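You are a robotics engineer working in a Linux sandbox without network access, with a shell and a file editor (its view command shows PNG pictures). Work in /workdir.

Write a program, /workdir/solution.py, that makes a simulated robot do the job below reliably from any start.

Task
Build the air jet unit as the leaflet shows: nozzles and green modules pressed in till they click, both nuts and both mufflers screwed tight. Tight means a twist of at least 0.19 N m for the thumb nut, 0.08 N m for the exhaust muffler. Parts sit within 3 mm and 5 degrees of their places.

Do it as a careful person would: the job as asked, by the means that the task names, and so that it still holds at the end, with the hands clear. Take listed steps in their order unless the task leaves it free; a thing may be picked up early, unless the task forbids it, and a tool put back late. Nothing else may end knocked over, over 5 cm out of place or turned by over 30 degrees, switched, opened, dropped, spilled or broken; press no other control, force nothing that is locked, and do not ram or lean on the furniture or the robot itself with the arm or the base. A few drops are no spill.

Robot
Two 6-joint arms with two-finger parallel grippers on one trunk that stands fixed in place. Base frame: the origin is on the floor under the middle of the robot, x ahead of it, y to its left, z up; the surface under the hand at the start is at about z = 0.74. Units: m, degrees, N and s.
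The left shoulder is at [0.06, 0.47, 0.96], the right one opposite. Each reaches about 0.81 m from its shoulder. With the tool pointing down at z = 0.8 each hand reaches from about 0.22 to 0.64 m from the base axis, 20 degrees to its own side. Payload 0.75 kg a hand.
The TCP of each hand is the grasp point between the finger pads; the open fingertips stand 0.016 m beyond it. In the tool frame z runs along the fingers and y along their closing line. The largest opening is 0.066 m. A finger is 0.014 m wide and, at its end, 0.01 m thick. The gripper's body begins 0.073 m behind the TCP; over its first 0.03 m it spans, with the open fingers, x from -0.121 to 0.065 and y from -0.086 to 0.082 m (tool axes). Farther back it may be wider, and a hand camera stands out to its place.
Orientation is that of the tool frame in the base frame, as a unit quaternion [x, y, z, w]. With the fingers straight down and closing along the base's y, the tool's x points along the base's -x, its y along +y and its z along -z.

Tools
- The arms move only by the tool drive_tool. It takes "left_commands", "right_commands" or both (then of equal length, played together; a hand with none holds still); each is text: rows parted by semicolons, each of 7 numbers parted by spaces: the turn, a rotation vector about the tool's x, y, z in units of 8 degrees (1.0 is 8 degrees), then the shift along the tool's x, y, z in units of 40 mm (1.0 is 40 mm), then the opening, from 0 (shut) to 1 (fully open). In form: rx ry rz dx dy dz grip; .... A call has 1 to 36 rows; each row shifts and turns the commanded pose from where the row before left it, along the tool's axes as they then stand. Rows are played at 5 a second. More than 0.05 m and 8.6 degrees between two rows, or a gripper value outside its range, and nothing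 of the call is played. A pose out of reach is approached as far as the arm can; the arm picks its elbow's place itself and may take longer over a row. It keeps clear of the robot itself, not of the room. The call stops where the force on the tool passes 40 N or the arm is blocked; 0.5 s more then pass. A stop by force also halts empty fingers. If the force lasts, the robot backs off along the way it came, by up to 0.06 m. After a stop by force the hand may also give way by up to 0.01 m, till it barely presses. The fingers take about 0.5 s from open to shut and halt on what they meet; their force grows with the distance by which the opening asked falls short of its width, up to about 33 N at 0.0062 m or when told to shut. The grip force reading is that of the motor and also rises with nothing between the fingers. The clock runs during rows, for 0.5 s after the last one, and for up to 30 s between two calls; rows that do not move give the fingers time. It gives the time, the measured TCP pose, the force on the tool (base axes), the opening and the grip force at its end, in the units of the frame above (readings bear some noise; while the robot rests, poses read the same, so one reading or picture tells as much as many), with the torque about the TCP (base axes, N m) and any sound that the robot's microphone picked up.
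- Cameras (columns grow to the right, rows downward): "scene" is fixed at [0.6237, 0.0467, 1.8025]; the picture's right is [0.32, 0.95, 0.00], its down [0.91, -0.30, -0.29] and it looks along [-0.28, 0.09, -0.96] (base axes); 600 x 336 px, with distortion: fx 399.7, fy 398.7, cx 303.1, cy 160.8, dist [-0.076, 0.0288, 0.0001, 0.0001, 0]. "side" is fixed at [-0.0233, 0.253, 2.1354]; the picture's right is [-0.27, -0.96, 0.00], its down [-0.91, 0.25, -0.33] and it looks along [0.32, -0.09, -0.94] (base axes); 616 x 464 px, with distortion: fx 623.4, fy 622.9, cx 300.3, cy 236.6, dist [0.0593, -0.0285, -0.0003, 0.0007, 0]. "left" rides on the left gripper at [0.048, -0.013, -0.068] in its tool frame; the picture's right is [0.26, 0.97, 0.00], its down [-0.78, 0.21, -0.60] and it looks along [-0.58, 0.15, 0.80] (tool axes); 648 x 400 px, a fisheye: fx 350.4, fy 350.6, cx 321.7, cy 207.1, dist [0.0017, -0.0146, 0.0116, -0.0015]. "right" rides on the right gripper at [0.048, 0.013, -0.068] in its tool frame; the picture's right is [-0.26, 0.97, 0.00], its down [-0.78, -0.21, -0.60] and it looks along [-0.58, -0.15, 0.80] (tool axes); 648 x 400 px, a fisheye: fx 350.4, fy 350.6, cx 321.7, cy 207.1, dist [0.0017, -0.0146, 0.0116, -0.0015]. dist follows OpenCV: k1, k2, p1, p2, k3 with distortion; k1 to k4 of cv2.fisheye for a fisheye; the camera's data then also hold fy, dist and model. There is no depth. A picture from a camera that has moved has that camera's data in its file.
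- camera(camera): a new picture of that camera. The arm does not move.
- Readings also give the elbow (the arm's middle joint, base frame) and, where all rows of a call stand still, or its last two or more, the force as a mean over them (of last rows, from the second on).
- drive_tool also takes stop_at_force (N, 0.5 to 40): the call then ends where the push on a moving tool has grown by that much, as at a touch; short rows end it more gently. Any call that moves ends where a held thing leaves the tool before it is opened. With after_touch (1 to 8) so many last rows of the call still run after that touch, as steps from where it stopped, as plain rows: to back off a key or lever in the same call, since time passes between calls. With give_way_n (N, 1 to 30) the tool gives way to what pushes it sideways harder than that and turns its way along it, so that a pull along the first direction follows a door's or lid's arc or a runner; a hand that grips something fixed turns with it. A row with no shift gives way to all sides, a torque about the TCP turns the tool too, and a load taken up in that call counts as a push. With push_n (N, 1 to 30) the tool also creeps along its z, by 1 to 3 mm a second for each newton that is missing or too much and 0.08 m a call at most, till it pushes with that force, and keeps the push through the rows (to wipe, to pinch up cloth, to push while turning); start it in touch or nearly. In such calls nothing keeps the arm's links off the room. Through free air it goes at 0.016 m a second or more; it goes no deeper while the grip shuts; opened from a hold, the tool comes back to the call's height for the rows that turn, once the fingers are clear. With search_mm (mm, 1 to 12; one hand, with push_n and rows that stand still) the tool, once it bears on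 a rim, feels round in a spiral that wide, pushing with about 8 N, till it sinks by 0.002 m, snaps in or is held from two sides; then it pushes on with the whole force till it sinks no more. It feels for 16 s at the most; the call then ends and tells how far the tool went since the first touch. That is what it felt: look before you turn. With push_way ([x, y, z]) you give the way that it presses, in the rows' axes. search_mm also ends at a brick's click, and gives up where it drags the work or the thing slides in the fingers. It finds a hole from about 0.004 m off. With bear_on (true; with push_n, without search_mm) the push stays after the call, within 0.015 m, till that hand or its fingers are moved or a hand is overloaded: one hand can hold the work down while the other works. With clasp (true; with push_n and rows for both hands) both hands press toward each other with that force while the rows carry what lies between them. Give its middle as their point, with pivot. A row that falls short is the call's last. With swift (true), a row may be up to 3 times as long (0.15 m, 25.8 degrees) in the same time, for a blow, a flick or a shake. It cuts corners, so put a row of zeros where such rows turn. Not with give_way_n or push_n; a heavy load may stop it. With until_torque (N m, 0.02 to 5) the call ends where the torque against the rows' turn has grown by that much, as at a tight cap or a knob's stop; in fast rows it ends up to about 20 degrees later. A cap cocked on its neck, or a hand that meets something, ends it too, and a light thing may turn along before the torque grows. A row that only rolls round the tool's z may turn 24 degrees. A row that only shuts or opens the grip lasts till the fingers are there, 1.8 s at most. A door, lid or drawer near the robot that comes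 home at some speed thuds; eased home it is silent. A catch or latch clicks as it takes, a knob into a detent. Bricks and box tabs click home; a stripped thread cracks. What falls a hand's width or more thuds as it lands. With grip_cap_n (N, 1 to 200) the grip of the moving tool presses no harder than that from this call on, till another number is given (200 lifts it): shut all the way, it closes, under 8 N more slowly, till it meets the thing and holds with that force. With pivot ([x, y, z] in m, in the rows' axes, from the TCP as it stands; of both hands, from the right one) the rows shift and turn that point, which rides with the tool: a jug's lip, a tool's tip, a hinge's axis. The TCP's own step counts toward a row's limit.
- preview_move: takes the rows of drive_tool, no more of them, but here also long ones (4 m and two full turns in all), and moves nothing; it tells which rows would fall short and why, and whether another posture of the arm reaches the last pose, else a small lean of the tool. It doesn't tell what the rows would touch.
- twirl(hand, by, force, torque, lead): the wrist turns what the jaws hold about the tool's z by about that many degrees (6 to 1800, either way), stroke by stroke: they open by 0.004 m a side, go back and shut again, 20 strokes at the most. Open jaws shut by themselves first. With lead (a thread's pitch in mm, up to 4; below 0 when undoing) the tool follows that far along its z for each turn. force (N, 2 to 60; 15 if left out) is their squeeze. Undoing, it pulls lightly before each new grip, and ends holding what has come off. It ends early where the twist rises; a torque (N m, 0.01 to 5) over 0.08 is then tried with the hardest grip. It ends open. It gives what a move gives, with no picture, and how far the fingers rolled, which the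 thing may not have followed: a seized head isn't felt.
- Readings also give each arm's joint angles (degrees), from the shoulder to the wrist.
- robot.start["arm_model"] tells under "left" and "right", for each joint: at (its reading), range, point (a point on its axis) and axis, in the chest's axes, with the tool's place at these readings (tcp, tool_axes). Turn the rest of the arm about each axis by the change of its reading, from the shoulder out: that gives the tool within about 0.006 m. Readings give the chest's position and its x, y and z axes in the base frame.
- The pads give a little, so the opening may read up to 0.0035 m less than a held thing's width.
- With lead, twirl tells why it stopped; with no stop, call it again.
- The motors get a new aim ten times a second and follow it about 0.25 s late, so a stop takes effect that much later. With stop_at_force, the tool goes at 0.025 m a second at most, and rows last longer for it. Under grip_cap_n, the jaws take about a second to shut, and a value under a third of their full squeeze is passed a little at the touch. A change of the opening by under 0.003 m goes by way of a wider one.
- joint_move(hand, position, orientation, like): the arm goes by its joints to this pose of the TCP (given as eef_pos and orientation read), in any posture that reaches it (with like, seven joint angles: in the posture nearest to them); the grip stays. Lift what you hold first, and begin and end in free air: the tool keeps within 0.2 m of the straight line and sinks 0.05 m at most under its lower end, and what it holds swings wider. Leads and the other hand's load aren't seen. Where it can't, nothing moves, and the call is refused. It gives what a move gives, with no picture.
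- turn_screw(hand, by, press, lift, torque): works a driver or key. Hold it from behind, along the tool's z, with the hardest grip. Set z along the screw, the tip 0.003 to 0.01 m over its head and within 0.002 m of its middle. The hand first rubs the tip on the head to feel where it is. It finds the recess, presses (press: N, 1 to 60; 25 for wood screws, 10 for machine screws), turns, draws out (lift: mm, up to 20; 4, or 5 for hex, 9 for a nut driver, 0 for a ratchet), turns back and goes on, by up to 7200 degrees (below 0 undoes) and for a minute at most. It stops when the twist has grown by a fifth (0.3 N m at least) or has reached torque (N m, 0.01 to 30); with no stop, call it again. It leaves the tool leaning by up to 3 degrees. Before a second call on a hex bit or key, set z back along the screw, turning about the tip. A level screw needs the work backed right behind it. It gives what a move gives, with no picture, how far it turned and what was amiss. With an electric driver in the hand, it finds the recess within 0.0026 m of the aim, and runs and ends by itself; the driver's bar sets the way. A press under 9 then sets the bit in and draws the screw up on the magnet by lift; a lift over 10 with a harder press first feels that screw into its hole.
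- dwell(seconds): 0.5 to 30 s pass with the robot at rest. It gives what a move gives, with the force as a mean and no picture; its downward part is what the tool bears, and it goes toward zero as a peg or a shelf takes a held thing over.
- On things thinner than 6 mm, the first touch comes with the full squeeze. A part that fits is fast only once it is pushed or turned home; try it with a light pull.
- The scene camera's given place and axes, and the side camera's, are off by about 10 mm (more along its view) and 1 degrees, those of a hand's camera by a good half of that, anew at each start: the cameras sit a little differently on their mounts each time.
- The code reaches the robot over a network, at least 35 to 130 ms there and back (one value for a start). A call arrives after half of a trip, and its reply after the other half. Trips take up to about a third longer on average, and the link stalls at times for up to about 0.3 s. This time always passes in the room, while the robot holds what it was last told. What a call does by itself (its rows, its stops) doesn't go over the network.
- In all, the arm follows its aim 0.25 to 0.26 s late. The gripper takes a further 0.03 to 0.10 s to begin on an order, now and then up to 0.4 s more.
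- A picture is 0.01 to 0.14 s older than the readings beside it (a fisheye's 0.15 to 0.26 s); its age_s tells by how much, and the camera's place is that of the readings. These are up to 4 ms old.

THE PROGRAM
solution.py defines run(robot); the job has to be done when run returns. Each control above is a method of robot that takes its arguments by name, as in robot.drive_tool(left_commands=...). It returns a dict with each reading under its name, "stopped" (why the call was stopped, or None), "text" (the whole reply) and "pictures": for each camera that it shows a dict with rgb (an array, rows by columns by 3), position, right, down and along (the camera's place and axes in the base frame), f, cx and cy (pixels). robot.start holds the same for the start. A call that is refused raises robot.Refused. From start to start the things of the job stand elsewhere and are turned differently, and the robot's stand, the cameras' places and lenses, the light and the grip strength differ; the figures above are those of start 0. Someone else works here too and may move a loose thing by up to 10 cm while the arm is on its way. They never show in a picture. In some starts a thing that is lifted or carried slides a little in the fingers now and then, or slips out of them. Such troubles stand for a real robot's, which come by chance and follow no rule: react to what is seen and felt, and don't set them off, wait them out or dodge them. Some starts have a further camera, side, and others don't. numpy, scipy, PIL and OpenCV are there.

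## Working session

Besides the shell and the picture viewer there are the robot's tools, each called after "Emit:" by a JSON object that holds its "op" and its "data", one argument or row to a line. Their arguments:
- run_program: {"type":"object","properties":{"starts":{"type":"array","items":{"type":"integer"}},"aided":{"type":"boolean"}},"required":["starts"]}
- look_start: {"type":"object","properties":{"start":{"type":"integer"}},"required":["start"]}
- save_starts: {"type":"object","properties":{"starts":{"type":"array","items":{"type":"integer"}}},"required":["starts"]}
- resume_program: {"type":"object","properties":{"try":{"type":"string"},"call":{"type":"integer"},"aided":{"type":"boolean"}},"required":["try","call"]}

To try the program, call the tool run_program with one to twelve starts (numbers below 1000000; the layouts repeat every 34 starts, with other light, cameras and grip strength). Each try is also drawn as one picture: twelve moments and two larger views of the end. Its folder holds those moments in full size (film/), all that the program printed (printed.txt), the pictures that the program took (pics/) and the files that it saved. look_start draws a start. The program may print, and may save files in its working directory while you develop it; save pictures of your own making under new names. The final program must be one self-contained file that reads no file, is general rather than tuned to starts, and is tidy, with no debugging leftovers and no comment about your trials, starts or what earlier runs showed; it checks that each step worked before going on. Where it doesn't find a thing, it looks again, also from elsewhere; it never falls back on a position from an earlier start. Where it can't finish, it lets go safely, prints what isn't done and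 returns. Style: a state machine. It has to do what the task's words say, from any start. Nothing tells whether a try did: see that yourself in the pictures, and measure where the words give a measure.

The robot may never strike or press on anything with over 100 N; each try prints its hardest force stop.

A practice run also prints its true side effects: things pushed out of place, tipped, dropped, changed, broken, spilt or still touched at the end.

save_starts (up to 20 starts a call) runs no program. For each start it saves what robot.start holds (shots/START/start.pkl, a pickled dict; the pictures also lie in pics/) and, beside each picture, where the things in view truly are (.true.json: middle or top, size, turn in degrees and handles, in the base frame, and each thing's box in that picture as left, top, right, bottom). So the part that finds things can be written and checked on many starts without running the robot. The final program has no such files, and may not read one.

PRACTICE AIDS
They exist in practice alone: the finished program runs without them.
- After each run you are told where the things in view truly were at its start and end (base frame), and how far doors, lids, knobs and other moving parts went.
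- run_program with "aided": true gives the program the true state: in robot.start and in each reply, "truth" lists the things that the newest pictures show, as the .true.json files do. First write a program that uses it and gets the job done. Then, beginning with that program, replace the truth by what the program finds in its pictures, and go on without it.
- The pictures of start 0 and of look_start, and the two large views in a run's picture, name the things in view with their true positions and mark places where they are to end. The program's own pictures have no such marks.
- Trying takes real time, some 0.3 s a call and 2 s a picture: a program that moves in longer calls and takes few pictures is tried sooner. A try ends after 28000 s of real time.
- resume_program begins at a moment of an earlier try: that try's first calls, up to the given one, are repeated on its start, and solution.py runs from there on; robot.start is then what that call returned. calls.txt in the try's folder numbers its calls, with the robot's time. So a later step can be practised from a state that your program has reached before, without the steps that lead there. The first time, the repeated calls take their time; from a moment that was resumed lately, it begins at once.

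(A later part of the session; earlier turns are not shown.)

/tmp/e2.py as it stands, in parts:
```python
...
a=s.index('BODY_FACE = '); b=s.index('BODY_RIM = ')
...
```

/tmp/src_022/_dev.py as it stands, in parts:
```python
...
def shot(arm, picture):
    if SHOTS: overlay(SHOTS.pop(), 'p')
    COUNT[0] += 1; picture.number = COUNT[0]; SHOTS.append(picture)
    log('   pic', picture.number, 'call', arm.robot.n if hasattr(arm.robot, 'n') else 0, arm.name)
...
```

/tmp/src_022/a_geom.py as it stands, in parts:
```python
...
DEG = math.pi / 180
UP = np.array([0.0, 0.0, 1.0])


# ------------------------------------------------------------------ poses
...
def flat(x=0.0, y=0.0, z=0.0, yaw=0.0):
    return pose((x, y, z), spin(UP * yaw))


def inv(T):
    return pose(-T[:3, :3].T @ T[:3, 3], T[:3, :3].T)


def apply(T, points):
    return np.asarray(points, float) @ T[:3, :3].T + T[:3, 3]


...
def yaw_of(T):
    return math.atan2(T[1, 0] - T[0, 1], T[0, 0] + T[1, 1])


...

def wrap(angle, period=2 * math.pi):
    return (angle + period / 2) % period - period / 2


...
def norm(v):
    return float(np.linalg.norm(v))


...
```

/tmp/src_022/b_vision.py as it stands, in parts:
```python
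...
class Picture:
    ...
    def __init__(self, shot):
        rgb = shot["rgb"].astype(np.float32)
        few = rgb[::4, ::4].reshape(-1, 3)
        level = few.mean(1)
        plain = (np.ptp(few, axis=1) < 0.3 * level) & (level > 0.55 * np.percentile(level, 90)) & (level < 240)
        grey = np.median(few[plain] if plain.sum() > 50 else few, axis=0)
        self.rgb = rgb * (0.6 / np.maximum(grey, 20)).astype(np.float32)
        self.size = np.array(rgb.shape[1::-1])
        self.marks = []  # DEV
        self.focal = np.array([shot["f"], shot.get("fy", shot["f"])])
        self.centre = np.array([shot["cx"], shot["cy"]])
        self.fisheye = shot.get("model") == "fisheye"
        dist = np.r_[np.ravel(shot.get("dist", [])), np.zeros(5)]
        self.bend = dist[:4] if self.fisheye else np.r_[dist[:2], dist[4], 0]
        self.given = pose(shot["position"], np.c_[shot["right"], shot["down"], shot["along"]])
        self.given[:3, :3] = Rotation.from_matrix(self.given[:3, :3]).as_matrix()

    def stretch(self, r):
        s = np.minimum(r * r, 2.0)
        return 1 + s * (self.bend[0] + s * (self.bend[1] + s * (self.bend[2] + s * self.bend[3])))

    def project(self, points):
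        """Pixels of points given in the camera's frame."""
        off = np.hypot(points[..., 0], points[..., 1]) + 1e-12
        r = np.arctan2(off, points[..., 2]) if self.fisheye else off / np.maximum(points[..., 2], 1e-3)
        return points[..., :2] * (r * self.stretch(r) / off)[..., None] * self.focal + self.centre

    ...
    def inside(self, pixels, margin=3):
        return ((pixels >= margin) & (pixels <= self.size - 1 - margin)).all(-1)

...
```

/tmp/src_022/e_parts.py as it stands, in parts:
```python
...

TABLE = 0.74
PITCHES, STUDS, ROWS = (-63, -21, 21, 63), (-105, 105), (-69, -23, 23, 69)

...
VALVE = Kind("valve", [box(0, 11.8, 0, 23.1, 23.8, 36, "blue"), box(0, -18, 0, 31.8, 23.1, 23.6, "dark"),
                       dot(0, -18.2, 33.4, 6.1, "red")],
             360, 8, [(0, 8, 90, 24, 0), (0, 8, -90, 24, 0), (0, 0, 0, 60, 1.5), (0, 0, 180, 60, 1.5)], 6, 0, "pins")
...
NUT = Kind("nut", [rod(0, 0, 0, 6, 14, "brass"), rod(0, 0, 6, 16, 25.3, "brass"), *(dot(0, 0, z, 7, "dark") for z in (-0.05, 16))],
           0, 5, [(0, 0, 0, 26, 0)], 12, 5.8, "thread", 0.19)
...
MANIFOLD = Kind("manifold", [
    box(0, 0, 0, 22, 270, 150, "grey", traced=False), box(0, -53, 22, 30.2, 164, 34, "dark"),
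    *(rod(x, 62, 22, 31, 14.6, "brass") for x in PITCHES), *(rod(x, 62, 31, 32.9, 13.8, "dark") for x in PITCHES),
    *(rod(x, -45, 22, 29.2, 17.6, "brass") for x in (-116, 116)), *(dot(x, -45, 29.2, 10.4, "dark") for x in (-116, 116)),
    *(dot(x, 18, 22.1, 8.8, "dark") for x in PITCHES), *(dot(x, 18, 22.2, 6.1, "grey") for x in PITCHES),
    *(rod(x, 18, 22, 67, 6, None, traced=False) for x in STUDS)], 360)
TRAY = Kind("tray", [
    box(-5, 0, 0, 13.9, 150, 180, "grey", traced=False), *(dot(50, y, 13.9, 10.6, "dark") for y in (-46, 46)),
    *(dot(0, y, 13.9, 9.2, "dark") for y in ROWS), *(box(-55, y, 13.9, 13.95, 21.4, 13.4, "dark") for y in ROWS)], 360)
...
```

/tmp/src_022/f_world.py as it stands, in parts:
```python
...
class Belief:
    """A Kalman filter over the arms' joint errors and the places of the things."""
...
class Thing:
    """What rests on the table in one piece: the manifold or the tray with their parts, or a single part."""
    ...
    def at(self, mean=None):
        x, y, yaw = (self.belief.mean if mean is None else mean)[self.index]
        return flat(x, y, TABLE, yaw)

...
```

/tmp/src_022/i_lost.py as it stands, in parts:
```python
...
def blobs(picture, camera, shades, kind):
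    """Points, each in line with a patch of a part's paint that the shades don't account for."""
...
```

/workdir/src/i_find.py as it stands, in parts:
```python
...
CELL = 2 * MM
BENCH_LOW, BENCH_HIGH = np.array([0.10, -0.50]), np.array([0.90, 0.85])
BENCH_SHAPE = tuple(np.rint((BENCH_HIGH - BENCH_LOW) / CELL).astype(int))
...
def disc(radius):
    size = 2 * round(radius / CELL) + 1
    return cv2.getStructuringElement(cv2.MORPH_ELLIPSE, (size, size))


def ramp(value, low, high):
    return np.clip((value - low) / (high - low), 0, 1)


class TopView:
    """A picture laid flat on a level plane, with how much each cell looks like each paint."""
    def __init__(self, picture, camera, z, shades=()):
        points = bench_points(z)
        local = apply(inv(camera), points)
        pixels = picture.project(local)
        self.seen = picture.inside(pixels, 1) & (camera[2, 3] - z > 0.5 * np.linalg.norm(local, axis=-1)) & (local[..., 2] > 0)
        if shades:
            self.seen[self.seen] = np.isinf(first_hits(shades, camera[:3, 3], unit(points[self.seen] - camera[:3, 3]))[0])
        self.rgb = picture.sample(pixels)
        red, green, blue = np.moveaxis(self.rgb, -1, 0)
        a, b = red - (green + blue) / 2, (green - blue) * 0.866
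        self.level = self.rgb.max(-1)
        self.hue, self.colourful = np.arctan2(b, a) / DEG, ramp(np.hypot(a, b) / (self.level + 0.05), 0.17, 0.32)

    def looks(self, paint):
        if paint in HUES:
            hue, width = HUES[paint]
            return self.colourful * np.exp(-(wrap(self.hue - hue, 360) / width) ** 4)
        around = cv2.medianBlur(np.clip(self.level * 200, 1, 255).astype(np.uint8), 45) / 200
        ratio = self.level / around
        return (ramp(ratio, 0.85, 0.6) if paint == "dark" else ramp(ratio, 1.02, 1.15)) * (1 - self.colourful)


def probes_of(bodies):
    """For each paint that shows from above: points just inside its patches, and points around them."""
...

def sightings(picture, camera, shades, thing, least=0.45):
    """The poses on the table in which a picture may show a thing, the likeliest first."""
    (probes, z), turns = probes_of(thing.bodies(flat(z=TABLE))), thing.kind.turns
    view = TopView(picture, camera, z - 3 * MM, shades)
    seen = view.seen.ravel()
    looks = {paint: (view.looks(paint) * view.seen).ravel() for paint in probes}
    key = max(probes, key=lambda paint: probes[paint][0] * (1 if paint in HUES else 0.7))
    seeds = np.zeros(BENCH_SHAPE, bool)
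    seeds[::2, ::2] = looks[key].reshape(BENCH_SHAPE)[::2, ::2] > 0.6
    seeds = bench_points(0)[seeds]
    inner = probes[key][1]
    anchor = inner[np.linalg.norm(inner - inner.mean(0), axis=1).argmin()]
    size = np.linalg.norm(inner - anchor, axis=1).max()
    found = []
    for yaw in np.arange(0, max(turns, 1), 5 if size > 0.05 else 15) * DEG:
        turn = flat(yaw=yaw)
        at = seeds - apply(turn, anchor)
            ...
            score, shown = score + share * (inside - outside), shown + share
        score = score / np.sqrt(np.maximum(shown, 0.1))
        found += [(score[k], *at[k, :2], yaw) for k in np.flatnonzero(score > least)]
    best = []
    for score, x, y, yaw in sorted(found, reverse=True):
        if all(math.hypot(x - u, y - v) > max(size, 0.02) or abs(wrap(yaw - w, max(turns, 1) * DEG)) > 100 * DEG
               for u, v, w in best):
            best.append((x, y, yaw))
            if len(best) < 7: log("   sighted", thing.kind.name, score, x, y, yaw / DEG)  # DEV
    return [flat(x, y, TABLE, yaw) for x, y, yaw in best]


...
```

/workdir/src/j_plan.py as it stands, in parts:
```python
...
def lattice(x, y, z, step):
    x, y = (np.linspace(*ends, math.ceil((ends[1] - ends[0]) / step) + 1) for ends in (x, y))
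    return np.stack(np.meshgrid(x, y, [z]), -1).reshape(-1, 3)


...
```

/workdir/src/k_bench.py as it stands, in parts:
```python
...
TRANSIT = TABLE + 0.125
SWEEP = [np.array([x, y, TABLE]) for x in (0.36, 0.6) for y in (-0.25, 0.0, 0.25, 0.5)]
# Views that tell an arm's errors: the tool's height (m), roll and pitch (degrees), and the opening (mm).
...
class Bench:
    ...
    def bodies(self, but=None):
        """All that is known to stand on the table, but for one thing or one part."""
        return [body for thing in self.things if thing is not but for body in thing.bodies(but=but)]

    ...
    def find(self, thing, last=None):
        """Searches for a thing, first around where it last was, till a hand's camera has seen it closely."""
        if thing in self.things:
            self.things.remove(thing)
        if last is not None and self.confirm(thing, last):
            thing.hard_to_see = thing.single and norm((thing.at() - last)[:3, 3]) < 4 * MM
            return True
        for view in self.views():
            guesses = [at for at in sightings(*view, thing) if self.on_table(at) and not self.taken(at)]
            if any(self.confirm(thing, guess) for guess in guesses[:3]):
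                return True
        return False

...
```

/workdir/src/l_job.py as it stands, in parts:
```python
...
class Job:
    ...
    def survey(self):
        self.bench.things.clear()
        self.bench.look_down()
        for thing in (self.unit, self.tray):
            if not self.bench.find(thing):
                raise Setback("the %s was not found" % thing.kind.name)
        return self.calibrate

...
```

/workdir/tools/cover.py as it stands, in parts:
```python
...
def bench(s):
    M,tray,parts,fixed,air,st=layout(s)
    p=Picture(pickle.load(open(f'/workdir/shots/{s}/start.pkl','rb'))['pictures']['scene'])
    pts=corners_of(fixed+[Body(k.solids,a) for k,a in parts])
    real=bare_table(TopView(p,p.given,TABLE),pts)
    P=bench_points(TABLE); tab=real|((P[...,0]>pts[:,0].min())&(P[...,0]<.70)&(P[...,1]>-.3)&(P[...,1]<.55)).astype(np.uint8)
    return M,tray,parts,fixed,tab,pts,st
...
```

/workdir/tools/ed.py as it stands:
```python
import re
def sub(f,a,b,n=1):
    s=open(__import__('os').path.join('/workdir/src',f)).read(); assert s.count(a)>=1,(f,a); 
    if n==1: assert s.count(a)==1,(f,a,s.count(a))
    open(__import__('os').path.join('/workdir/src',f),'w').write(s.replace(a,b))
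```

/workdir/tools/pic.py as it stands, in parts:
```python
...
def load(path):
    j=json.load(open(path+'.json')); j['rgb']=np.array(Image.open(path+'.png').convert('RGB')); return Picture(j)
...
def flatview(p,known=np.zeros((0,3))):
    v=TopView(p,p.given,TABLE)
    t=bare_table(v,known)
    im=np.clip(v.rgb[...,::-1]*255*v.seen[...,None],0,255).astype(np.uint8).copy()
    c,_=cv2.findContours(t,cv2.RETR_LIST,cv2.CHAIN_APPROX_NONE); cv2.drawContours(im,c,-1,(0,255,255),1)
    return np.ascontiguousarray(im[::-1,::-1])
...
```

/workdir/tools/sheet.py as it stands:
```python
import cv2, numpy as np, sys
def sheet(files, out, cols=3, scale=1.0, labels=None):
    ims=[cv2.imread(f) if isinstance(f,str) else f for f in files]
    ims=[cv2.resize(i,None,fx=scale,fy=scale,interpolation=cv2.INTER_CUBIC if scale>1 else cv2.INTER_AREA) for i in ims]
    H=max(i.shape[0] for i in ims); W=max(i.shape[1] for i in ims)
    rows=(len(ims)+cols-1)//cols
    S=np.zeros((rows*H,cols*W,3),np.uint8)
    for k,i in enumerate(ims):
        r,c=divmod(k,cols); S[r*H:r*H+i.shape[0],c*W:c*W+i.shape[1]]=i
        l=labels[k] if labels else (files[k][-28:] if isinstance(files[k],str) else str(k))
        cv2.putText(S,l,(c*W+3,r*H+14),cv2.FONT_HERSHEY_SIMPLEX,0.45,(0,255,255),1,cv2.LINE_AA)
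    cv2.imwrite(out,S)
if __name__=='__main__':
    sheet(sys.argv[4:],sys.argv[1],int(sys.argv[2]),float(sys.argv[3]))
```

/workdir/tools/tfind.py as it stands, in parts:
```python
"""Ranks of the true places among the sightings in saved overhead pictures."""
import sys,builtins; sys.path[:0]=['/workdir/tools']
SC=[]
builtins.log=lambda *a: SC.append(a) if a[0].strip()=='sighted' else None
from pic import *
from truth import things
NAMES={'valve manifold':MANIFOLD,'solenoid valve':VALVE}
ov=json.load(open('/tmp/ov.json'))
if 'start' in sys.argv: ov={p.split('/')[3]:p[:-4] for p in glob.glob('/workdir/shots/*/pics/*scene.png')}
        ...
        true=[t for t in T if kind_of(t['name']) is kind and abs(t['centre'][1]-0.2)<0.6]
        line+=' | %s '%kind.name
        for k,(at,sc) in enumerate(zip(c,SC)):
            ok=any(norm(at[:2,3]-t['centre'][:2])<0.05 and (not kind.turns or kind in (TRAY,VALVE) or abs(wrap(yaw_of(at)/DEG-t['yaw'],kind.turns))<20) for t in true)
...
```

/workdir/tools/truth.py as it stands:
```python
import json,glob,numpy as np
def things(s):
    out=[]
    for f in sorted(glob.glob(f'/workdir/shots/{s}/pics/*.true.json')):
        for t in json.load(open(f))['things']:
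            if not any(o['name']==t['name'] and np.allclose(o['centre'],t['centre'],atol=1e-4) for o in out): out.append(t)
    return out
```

```bash
cd /workdir; python3 - <<'E'
import sys; sys.path[:0]=['/workdir/tools']
from ed import sub
sub('/workdir/tools/tfind.py',"builtins.log=lambda *a: SC.append(a) if a[0].strip()=='sighted' else None\nfrom pic import *\n","from pic import *\nimport i_find\ni_find.log=lambda *a: SC.append(a) if a[0].strip()=='sighted' else None\n")
sub('/workdir/tools/tfind.py',"        line+=' | %s '%kind.name\n","        if kind is TRAY: true=[dict(centre=np.mean([t['centre'] for t in T if t['name']=='air nozzle'],0))]\n        line+=' | %s '%kind.name\n")
E
time python3 tools/tfind.py
```

```text
  6 | manifold 0.38 0.38 0.37 0.36 0.34 0.34 (1) | tray [0.82] 0.49 0.46 0.27 (1)
 12 | manifold 0.68 [0.66] 0.43 0.43 0.37 0.37 (1) | tray 0.24 (1)
 13 | manifold [0.76] 0.68 0.44 0.39 0.35 0.35 (1) | tray [0.78] 0.48 0.37 0.26 (1)
 16 | manifold [0.70] 0.67 0.47 0.36 0.34 0.33 (1) | tray [0.71] 0.43 0.34 0.26 (1)
 17 | manifold 0.38 0.37 0.37 0.36 0.36 0.35 (1) | tray [0.82] 0.58 0.43 0.38 (1)
 18 | manifold [0.71] 0.59 0.39 0.35 0.35 0.33 (1) | tray [0.77] 0.52 0.41 0.40 (1)
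 20 | manifold [0.78] 0.67 0.40 0.39 0.37 0.35 (1) | tray [0.70] 0.48 0.35 0.27 (1)
 21 | manifold [0.78] 0.68 0.47 0.41 0.33 0.31 (1) | tray [0.83] 0.47 0.42 0.30 (1)
 22 | manifold 0.46 0.38 0.37 0.36 0.34 0.34 (1) | tray [0.79] 0.50 0.41 0.34 (1)
 23 | manifold [0.73] 0.67 0.50 0.38 0.34 0.34 (1) | tray [0.69] 0.47 0.38 0.27 (1)
 24 | manifold [0.46] 0.43 0.41 0.38 0.36 0.34 (1) | tray [0.56] 0.44 0.33 0.23 (1)
 25 | manifold [0.69] 0.68 0.40 0.35 0.34 0.30 (1) | tray [0.78] 0.48 0.41 0.28 (1)
 26 | manifold [0.81] 0.65 0.43 0.36 0.33 0.33 (1) | tray [0.71] 0.48 0.39 0.27 (1)
 27 | manifold [0.54] 0.43 0.39 0.38 0.33 0.31 (1) | tray [0.73] 0.49 0.40 0.28 (1)
 28 | manifold [0.69] 0.63 0.36 0.35 0.35 0.33 (1) | tray [0.70] 0.47 0.41 0.26 (1)
 29 | manifold [0.68] 0.63 0.37 0.37 0.36 0.34 (1) | tray [0.59] 0.42 0.32 0.26 (1)
 30 | manifold [0.77] 0.67 0.39 0.35 0.35 0.35 (1) | tray [0.73] 0.46 0.37 0.27 (1)
 32 | manifold [0.82] 0.67 0.45 0.39 0.35 0.35 (1) | tray [0.79] 0.50 0.42 0.29 (1)
 45 | manifold [0.63] 0.60 0.39 0.36 0.36 0.35 (1) | tray [0.76] 0.54 0.40 0.37 (1)
 46 | manifold [0.69] 0.59 0.38 0.36 0.35 0.34 (1) | tray [0.54] 0.36 0.35 0.22 (1)
 49 | manifold [0.67] 0.65 0.40 0.36 0.32 0.31 (1) | tray [0.52] 0.42 0.31 0.27 (1)
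 50 | manifold [0.70] 0.67 0.38 0.38 0.36 0.35 (1) | tray [0.73] 0.51 0.40 0.29 (1)
 52 | manifold [0.71] 0.57 0.36 0.35 0.34 0.34 (1) | tray [0.83] 0.50 0.39 0.37 (1)
 54 | manifold [0.60] 0.53 0.35 0.35 0.34 0.34 (1) | tray [0.68] 0.44 0.31 0.28 (1)
 55 | manifold [0.74] 0.68 0.48 0.37 0.36 0.35 (1) | tray [0.82] 0.49 0.35 0.34 (1)
 57 | manifold [0.68] 0.67 0.46 0.42 0.40 0.32 (1) | tray [0.71] 0.45 0.28 0.27 (1)
 58 | manifold 0.57 [0.56] 0.47 0.41 0.38 0.35 (1) | tray [0.66] 0.38 0.37 (1)
 61 | manifold [0.57] 0.47 0.38 0.35 0.35 0.33 (1) | tray [0.77] 0.47 0.36 0.27 (1)
 66 | manifold [0.84] 0.68 0.43 0.40 0.34 0.33 (1) | tray [0.77] 0.47 0.42 0.28 (1)
real	0m36.667s
user	0m41.993s
sys	0m1.130s
```

```bash
cd /workdir; cat > /tmp/maps.py <<'E'
import sys; sys.path[:0]=['/workdir/tools']
from pic import *
ov=json.load(open('/tmp/ov.json'))
rows=[]
for s in sys.argv[1:]:
    p=load(ov[s]); v=TopView(p,p.given,TABLE+0.025)
    c=lambda a: a[40:300,130:600][::-1,::-1]
    g=lambda a: np.dstack([a]*3)
    rows.append(np.hstack([c(v.rgb[...,::-1]*1.3),c(g(v.looks('dark'))),c(np.dstack([v.looks('green'),v.looks('brass'),v.looks('orange')])),c(g(v.looks('white')))]))
cv2.imwrite('/tmp/m.png',np.clip(np.vstack(rows)*255,0,255).astype(np.uint8))
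E
python3 /tmp/maps.py 6 17 22 12
```

```text
(no output)
```

View /tmp/m.png

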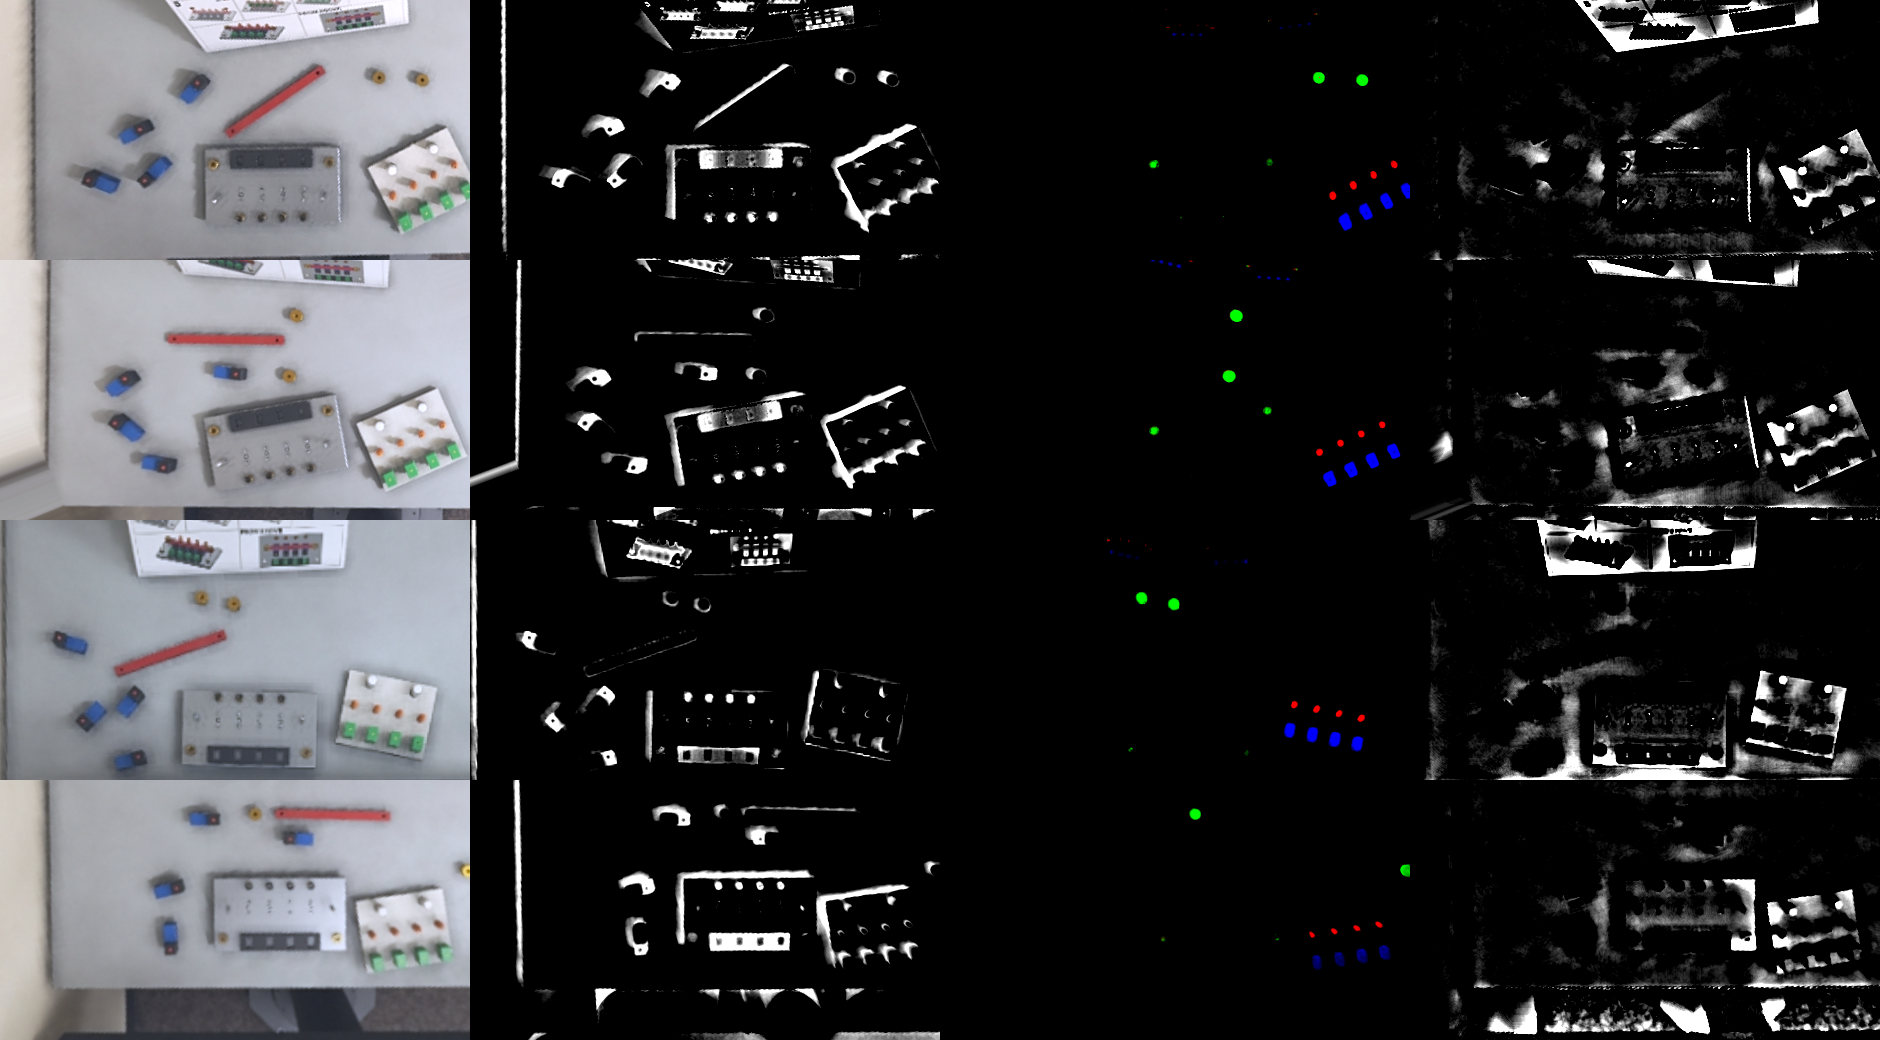

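```bash
cd /workdir; cat > /tmp/dbg.py <<'E'
import sys; sys.path[:0]=['/workdir/tools']
from pic import *
from truth import things
ov=json.load(open('/tmp/ov.json'))
th=Thing(Belief(),MANIFOLD,[])
probes,z=probes_of(th.bodies(flat(z=TABLE)))
print(z,{k:(v[0],len(v[1])) for k,v in probes.items()})
inner=probes['dark'][1]; print((inner[:10]*1000).round()); print(inner[np.linalg.norm(inner - inner.mean(0), axis=1).argmin()])
for s in (6,17,22):
    print([t for t in things(s) if 'manif' in t['name']])
    p=load(ov[str(s)]); print([(at[:2,3].round(3),round(yaw_of(at)/DEG)) for at in sightings(p,p.given,(),th,0.2)[:8]])
E
python3 /tmp/dbg.py
```

```text
0.7702573440988564 {'brass': (13.19090595827292, 48), 'dark': (47.45524207081869, 48)}
[[-120.  -46.    0.]
 [  18.  -43.    0.]
 [ -38.  -42.    0.]
 [  72.  -66.    0.]
 [  -7.  -50.    0.]
 [  20.  -69.    0.]
 [  30.  -42.    0.]
 [   4.  -42.    0.]
 [  -9.  -69.    0.]
 [  61.  -39.    0.]]
[-0.007 -0.05   0.   ]
[{'name': 'valve manifold', 'centre': [0.354, 0.148, 0.773], 'size': [0.27, 0.15, 0.067], 'yaw': 90.0, 'tilt': 0, 'foot_top_z': [0.74, 0.807], 'box': [155, -28, 448, 153]}]
[(array([0.438, 0.11 ]), -80), (array([0.331, 0.235]), 85), (array([ 0.472, -0.133]), -65), (array([0.338, 0.078]), 100), (array([ 0.81 , -0.076]), -135), (array([ 0.226, -0.074]), 105), (array([ 0.291, -0.143]), -150), (array([0.685, 0.192]), -110)]
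[{'name': 'valve manifold', 'centre': [0.34, 0.162, 0.773], 'size': [0.27, 0.15, 0.067], 'yaw': 100.0, 'tilt': 0, 'foot_top_z': [0.74, 0.807], 'box': [99, -47, 377, 115]}]
[(array([0.354, 0.074]), 105), (array([0.889, 0.186]), 180), (array([0.458, 0.114]), -75), (array([ 0.472, -0.113]), -65), (array([ 0.291, -0.116]), -155), (array([0.326, 0.227]), 95), (array([0.732, 0.175]), 160), (array([ 0.853, -0.014]), -125)]
[{'name': 'valve manifold', 'centre': [0.293, 0.192, 0.773], 'size': [0.27, 0.15, 0.067], 'yaw': -92.0, 'tilt': 0, 'foot_top_z': [0.74, 0.807], 'box': [-64, -188, 269, 91]}]
[(array([0.58, 0.36]), 80), (array([0.681, 0.289]), -95), (array([0.852, 0.372]), -100), (array([0.862, 0.058]), -80), (array([0.754, 0.424]), 75), (array([0.677, 0.088]), -110), (array([0.869, 0.231]), 175), (array([0.575, 0.077]), 125)]
```

```bash
cd /workdir; python3 - <<'E'
import sys; sys.path[:0]=['/workdir/tools']
from ed import sub
sub('b_vision.py','''        rgb = shot["rgb"].astype(np.float32)
        few = rgb[::4, ::4].reshape(-1, 3)
        level = few.mean(1)
        plain = (np.ptp(few, axis=1) < 0.3 * level) & (level > 0.55 * np.percentile(level, 90)) & (level < 240)
        grey = np.median(few[plain] if plain.sum() > 50 else few, axis=0)
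        self.rgb = rgb * (0.6 / np.maximum(grey, 20)).astype(np.float32)
        self.size''','''        rgb = shot["rgb"].astype(np.float32)
        self.size''')
sub('b_vision.py','''        self.given[:3, :3] = Rotation.from_matrix(self.given[:3, :3]).as_matrix()
''','''        self.given[:3, :3] = Rotation.from_matrix(self.given[:3, :3]).as_matrix()
        few = rgb[::4, ::4].reshape(-1, 3)
        if not self.fisheye:
            ahead = self.project(apply(inv(self.given), lattice((0.3, 0.58), (-0.2, 0.45), TABLE, 0.01)))
            few = rgb[tuple(ahead[self.inside(ahead)].astype(int).T[::-1])]
        level = few.mean(1)
        plain = (np.ptp(few, axis=1) < 0.3 * level) & (level > 0.55 * np.percentile(level, 90)) & (level < 240)
        grey = np.median(few[plain] if plain.sum() > 50 else few, axis=0)
        self.rgb = rgb * (0.6 / np.maximum(grey, 20)).astype(np.float32)
''')
sub('e_parts.py','TABLE = 0.74\n','')
sub('a_geom.py','UP = np.array([0.0, 0.0, 1.0])\n','UP = np.array([0.0, 0.0, 1.0])\nTABLE = 0.74\n')
sub('i_find.py','''        around = cv2.medianBlur(np.clip(self.level * 200, 1, 255).astype(np.uint8), 45) / 200
        ratio = self.level / around
        return (ramp(ratio, 0.85, 0.6) if paint == "dark" else ramp(ratio, 1.02, 1.15)) * (1 - self.colourful)''',
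'''        lighter = cv2.dilate(np.clip(self.level * 200, 1, 255).astype(np.uint8), disc(0.008 if paint == "dark" else 0))
        ratio = self.level / (cv2.medianBlur(lighter, 45) / 200)
        return (ramp(ratio, 0.85, 0.65) if paint == "dark" else ramp(ratio, 1.02, 1.15)) * (1 - self.colourful)''')
sub('i_find.py','''looks[key].reshape(BENCH_SHAPE)[::2, ::2] > 0.6''','''cv2.dilate(looks[key].reshape(BENCH_SHAPE), disc(0.006))[::2, ::2] > 0.6''')
E
grep -n "def lattice" -A4 src/*.py; time python3 tools/tfind.py
```

```text
src/j_plan.py:55:def lattice(x, y, z, step):
src/j_plan.py-56-    x, y = (np.linspace(*ends, math.ceil((ends[1] - ends[0]) / step) + 1) for ends in (x, y))
src/j_plan.py-57-    return np.stack(np.meshgrid(x, y, [z]), -1).reshape(-1, 3)
src/j_plan.py-58-
src/j_plan.py-59-Traceback (most recent call last):
  File "/workdir/tools/tfind.py", line 16, in <module>
    pic=load(p); T=things(int(s)%34); line='%3s'%s
  File "/workdir/tools/pic.py", line 6, in load
    j=json.load(open(path+'.json')); j['rgb']=np.array(Image.open(path+'.png').convert('RGB')); return Picture(j)
                                                                                                       ~~~~~~~^^^
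  File "/workdir/src/b_vision.py", line 43, in __init__
    ahead = self.project(apply(inv(self.given), lattice((0.3, 0.58), (-0.2, 0.45), TABLE, 0.01)))
                                                ^^^^^^^
NameError: name 'lattice' is not defined

real	0m1.122s
user	0m1.256s
sys	0m0.064s
```

```bash
cd /workdir; python3 - <<'E'
import sys; sys.path[:0]=['/workdir/tools']
from ed import sub
L='''def lattice(x, y, z, step):
    x, y = (np.linspace(*ends, math.ceil((ends[1] - ends[0]) / step) + 1) for ends in (x, y))
    return np.stack(np.meshgrid(x, y, [z]), -1).reshape(-1, 3)


'''
sub('j_plan.py',L,'')
sub('a_geom.py','def wrap(',L+'def wrap(')
E
time python3 tools/tfind.py
```

```text
  6 | manifold [0.74] 0.66 0.62 0.52 0.51 0.51 (1) | tray [0.83] 0.50 0.46 0.27 (1)
 12 | manifold [0.66] 0.62 0.57 0.55 0.54 0.52 (1) | tray [0.35] 0.22 (1)
 13 | manifold [0.77] 0.64 0.58 0.56 0.52 0.50 (1) | tray [0.77] 0.48 0.37 0.26 (1)
 16 | manifold [0.75] 0.64 0.59 0.54 0.50 0.49 (1) | tray [0.76] 0.43 0.35 0.25 (1)
 17 | manifold [0.75] 0.62 0.51 0.48 0.47 0.45 (1) | tray [0.84] 0.58 0.50 0.38 (1)
 18 | manifold [0.73] 0.55 0.45 0.44 0.43 0.42 (1) | tray [0.77] 0.52 0.41 0.40 (1)
 20 | manifold [0.81] 0.69 0.54 0.47 0.46 0.44 (1) | tray [0.71] 0.48 0.36 0.27 (1)
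 21 | manifold [0.79] 0.67 0.57 0.55 0.51 0.49 (1) | tray [0.84] 0.47 0.42 0.31 (1)
 22 | manifold [0.71] 0.63 0.53 0.51 0.51 0.49 (1) | tray [0.80] 0.49 0.42 0.33 (1)
 23 | manifold [0.76] 0.61 0.54 0.54 0.51 0.49 (1) | tray [0.69] 0.47 0.39 0.27 (1)
 24 | manifold [0.66] 0.61 0.52 0.49 0.47 0.46 (1) | tray [0.58] 0.41 0.35 0.22 (1)
 25 | manifold [0.70] 0.57 0.55 0.47 0.46 0.44 (1) | tray [0.80] 0.48 0.42 0.28 (1)
 26 | manifold [0.82] 0.63 0.51 0.51 0.49 0.43 (1) | tray [0.72] 0.48 0.40 0.31 (1)
 27 | manifold [0.72] 0.64 0.55 0.53 0.50 0.48 (1) | tray [0.76] 0.47 0.40 0.28 (1)
 28 | manifold [0.72] 0.61 0.49 0.48 0.48 0.48 (1) | tray [0.71] 0.47 0.42 0.26 (1)
 29 | manifold [0.72] 0.63 0.53 0.52 0.51 0.50 (1) | tray [0.62] 0.41 0.32 0.26 (1)
 30 | manifold [0.77] 0.67 0.55 0.50 0.48 0.46 (1) | tray [0.72] 0.45 0.36 0.27 (1)
 32 | manifold [0.83] 0.63 0.51 0.48 0.48 0.45 (1) | tray [0.79] 0.50 0.42 0.28 (1)
 45 | manifold [0.73] 0.62 0.56 0.49 0.48 0.46 (1) | tray [0.75] 0.54 0.40 0.37 (1)
 46 | manifold [0.71] 0.55 0.54 0.53 0.52 0.52 (1) | tray [0.54] 0.39 0.35 0.22 (1)
 49 | manifold [0.68] 0.66 0.54 0.52 0.47 0.45 (1) | tray [0.60] 0.43 0.34 0.28 (1)
 50 | manifold [0.71] 0.69 0.51 0.50 0.47 0.47 (1) | tray [0.73] 0.51 0.40 0.28 (1)
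 52 | manifold [0.77] 0.55 0.54 0.53 0.52 0.49 (1) | tray [0.83] 0.51 0.38 0.36 (1)
 54 | manifold [0.70] 0.63 0.61 0.54 0.53 0.50 (1) | tray [0.68] 0.42 0.37 0.27 (1)
 55 | manifold [0.77] 0.62 0.54 0.51 0.49 0.49 (1) | tray [0.83] 0.48 0.37 0.34 (1)
 57 | manifold [0.69] 0.57 0.53 0.52 0.52 0.51 (1) | tray [0.74] 0.44 0.32 0.26 (1)
 58 | manifold [0.70] 0.61 0.54 0.54 0.52 0.51 (1) | tray [0.70] 0.43 0.40 0.22 (1)
 61 | manifold [0.73] 0.62 0.50 0.49 0.49 0.48 (1) | tray [0.78] 0.47 0.40 0.27 (1)
 66 | manifold [0.84] 0.66 0.48 0.48 0.44 0.43 (1) | tray [0.77] 0.47 0.42 0.27 (1)
real	2m23.556s
user	2m26.937s
sys	0m2.021s
```

```bash
cd /workdir; sed -i 's/ramp(np.hypot(a, b) \/ (self.level + 0.05), 0.17, 0.32)/ramp(np.hypot(a, b) \/ (self.level + 0.05), 0.14, 0.27)/' src/i_find.py; time python3 tools/tfind.py tray valve nut bar | cut -c1-230
```

```text
  6 | tray [0.86] 0.50 0.48 0.28 (1) | valve [0.85] [0.80] [0.79] [0.77] [0.69] [0.66] (4) | nut [1.00] 0.99 0.73 0.48 0.24 (1) | bar [1.00] 0.52 (1)
 12 | tray [0.52] 0.37 0.32 (1) | valve [0.93] [0.89] [0.89] [0.80] [0.75] [0.70] (4) | nut [0.97] 0.88 0.41 0.33 0.25 (1) | bar [0.99] 0.52 0.38 (1)
 13 | tray [0.81] 0.49 0.38 0.27 (1) | valve [0.90] [0.87] [0.83] [0.83] 0.66 0.64 (4) | nut [1.00] 0.99 0.63 0.62 0.59 (1) | bar [1.00] 0.51 0.46 0.26 (1)
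 16 | tray [0.82] 0.48 0.41 0.29 (1) | valve [0.94] [0.86] [0.84] [0.84] [0.80] [0.69] (4) | nut 0.99 [0.99] 0.61 0.50 (1) | bar [1.00] 0.50 0.48 (1)
 17 | tray [0.87] 0.59 0.52 0.39 (1) | valve [0.84] [0.83] [0.82] [0.79] [0.78] [0.75] (4) | nut [0.99] 0.99 0.76 0.66 0.53 (1) | bar [1.00] 0.52 (1)
 18 | tray [0.79] 0.54 0.43 0.41 (1) | valve [0.93] [0.93] [0.86] [0.82] [0.78] [0.56] (4) | nut [1.00] 0.90 0.70 0.68 0.52 0.24 (1) | bar [0.97] 0.51 0.21 (1)
 20 | tray [0.75] 0.49 0.36 0.27 (1) | valve [0.91] [0.88] [0.85] [0.78] [0.76] [0.76] (4) | nut [1.00] 1.00 0.64 0.61 0.40 0.33 (1) | bar [1.00] 0.56 (1)
 21 | tray [0.87] 0.50 0.43 0.33 (1) | valve [0.93] [0.90] [0.87] [0.85] 0.64 [0.58] (4) | nut 1.00 [1.00] 0.55 0.53 0.50 (1) | bar [0.99] 0.51 0.21 (1)
 22 | tray [0.84] 0.51 0.45 0.35 (1) | valve [0.95] [0.93] [0.86] [0.83] [0.62] 0.62 (4) | nut [0.98] 0.98 0.49 0.39 0.37 (1) | bar [1.00] 0.52 (1)
 23 | tray [0.77] 0.52 0.37 0.28 (1) | valve [0.89] [0.87] [0.86] [0.82] [0.61] [0.60] (4) | nut 1.00 [1.00] 0.42 0.42 0.27 (1) | bar [1.00] 0.51 (1)
 24 | tray [0.72] 0.50 0.40 0.28 (1) | valve [0.94] [0.93] [0.90] [0.86] [0.82] [0.78] (4) | nut 0.99 [0.99] (1) | bar [0.99] 0.51 (1)
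 25 | tray [0.83] 0.49 0.43 0.28 (1) | valve [0.93] [0.90] [0.89] [0.83] [0.70] 0.65 (4) | nut 1.00 [0.99] 0.57 0.53 0.52 (1) | bar [1.00] 0.51 (1)
 26 | tray [0.78] 0.50 0.43 0.33 (1) | valve [0.94] [0.91] [0.87] [0.83] [0.70] 0.62 (4) | nut 1.00 [1.00] 0.63 0.62 0.61 (1) | bar [1.00] 0.51 0.20 (1)
 27 | tray [0.83] 0.50 0.42 0.29 (1) | valve [0.91] [0.91] [0.87] [0.85] 0.62 0.62 (4) | nut [0.97] 0.97 0.39 (1) | bar [1.00] 0.51 (1)
 28 | tray [0.78] 0.49 0.44 0.28 (1) | valve [0.88] [0.87] [0.86] [0.85] [0.75] 0.59 (4) | nut 1.00 [0.95] 0.53 0.35 0.23 (1) | bar [0.97] 0.52 (1)
 29 | tray [0.72] 0.48 0.40 0.28 (1) | valve [0.91] [0.90] [0.88] [0.85] [0.85] [0.77] (4) | nut [1.00] 0.99 0.42 0.30 (1) | bar [1.00] 0.51 (1)
 30 | tray [0.77] 0.47 0.38 0.26 (1) | valve [0.87] [0.85] [0.82] [0.81] 0.61 0.61 (4) | nut 1.00 [1.00] 0.67 0.59 0.56 (1) | bar [1.00] 0.52 (1)
 32 | tray [0.81] 0.50 0.43 0.30 (1) | valve [0.88] [0.87] [0.87] [0.86] [0.63] 0.62 (4) | nut [1.00] 1.00 0.69 0.64 0.62 0.36 (1) | bar [1.00] 0.50 (1)
 45 | tray [0.77] 0.55 0.42 0.39 (1) | valve [0.93] [0.91] [0.90] [0.88] [0.77] 0.64 (4) | nut 1.00 [1.00] 0.63 0.55 (1) | bar [1.00] 0.52 0.24 (1)
 46 | tray [0.68] 0.49 0.42 0.28 (1) | valve [0.95] [0.94] [0.88] [0.82] [0.77] [0.75] (4) | nut [0.99] 0.97 0.52 0.48 (1) | bar [0.99] 0.52 (1)
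 49 | tray [0.65] 0.47 0.38 0.29 (1) | valve [0.92] [0.91] [0.88] [0.85] [0.81] [0.70] (4) | nut [0.99] 0.98 0.48 0.40 (1) | bar [1.00] 0.51 0.35 (1)
 50 | tray [0.74] 0.51 0.41 0.28 (1) | valve [0.93] [0.90] [0.87] [0.84] [0.77] [0.66] (4) | nut 1.00 [0.99] 0.63 0.58 0.54 (1) | bar [1.00] 0.52 0.51 0.29 (1)
 52 | tray [0.87] 0.52 0.39 0.36 (1) | valve [0.89] [0.88] [0.86] [0.84] [0.72] 0.65 (4) | nut 1.00 [1.00] 0.64 0.63 0.60 (1) | bar [1.00] 0.51 (1)
 54 | tray [0.75] 0.47 0.41 0.29 (1) | valve [0.96] [0.94] [0.94] [0.91] [0.82] [0.67] (4) | nut 0.99 [0.98] 0.38 0.26 (1) | bar [1.00] 0.53 0.31 (1)
 55 | tray [0.86] 0.50 0.38 0.34 (1) | valve [0.87] [0.83] [0.82] [0.81] 0.54 [0.54] (4) | nut [1.00] 1.00 0.64 0.52 (1) | bar [0.98] 0.51 0.26 (1)
 57 | tray [0.78] 0.47 0.35 0.28 (1) | valve [0.91] [0.90] [0.89] [0.87] 0.58 0.55 (4) | nut [0.98] 0.94 0.49 0.46 (1) | bar 1.00 0.52 (1)
 58 | tray [0.81] 0.51 0.45 0.27 (1) | valve [0.91] [0.89] [0.89] [0.85] [0.84] [0.67] (4) | nut 0.99 [0.98] 0.55 0.38 0.28 (1) | bar [0.99] 0.52 (1)
 61 | tray [0.83] 0.50 0.42 0.27 (1) | valve [0.93] [0.90] [0.86] [0.84] [0.58] [0.56] (4) | nut 0.93 [0.91] 0.40 (1) | bar [1.00] 0.52 (1)
 66 | tray [0.77] 0.48 0.44 0.28 (1) | valve [0.90] [0.83] [0.83] [0.82] 0.63 [0.63] (4) | nut [1.00] 1.00 0.70 0.61 0.61 0.42 (1) | bar [1.00] 0.49 0.21 0.20 (1)
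real	0m43.688s
user	0m43.187s
sys	0m1.957s
```

```bash
cd /workdir; cat > /tmp/fv.py <<'E'
import sys; sys.path[:0]=['/workdir/tools']
from pic import *
ov=json.load(open('/tmp/ov.json'))
ims=[]
for s,p in sorted(ov.items(),key=lambda e:int(e[0])):
    p=load(p); im=flatview(p)
    for kind,col in ((NUT,(0,0,255)),(VALVE,(255,0,255))):
        for b in blobs(p,p.given,(),kind):
            i,j=((b[:2]-BENCH_LOW)/CELL).astype(int); cv2.circle(im,(int(im.shape[1]-1-j),int(im.shape[0]-1-i)),12,col,2)
    ims.append(cv2.putText(cv2.resize(im,(338,200),interpolation=cv2.INTER_AREA),str(s),(5,20),0,0.7,(0,0,255),2))
while len(ims)%6: ims.append(ims[0]*0)
cv2.imwrite('/tmp/ov.png',np.vstack([np.hstack(ims[k:k+6]) for k in range(0,len(ims),6)]))
E
python3 /tmp/fv.py
```

```text
(no output)
```

View /tmp/ov.png

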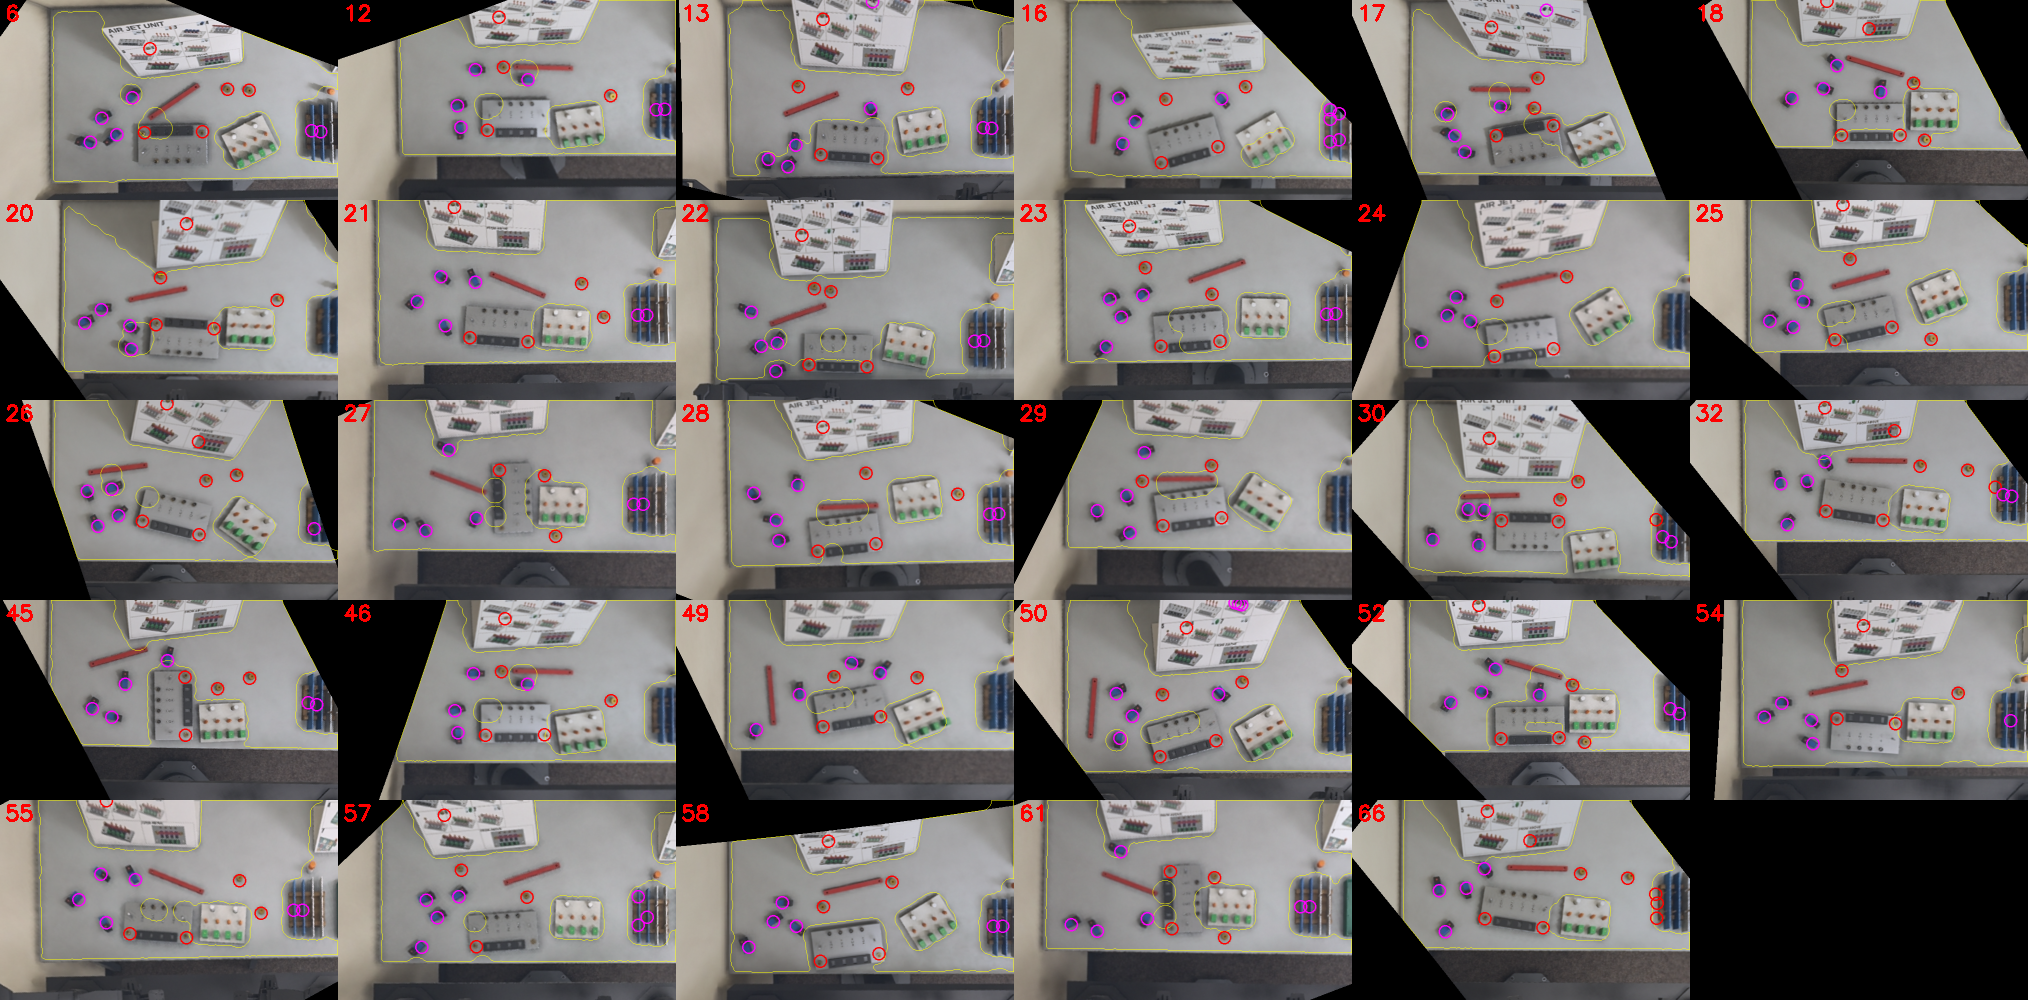

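```bash
cd /workdir; python3 - <<'E'
import sys; sys.path[:0]=['/workdir/tools']
from ed import sub
sub('l_job.py','''            if not self.bench.find(thing):
                raise''','''            if not self.bench.find(thing):
                self.setbacks += 2
                raise''')
sub('k_bench.py','for x in (0.36, 0.6) for y','for x in (0.33, 0.58) for y')
sub('k_bench.py','sightings(*view, thing) if','sightings(*view, thing, 0.45 if thing.single else 0.35) if')
sub('i_find.py','thing, least=0.45):','thing, least):')
sub('i_find.py','if len(best) < 7: log','if len(best) < 3: log')
E
python3 build.py; cp solution.py /tmp/sol_025.py; rm -rf /tmp/src_025; cp -r src /tmp/src_025
```

```text
2369 lines
```

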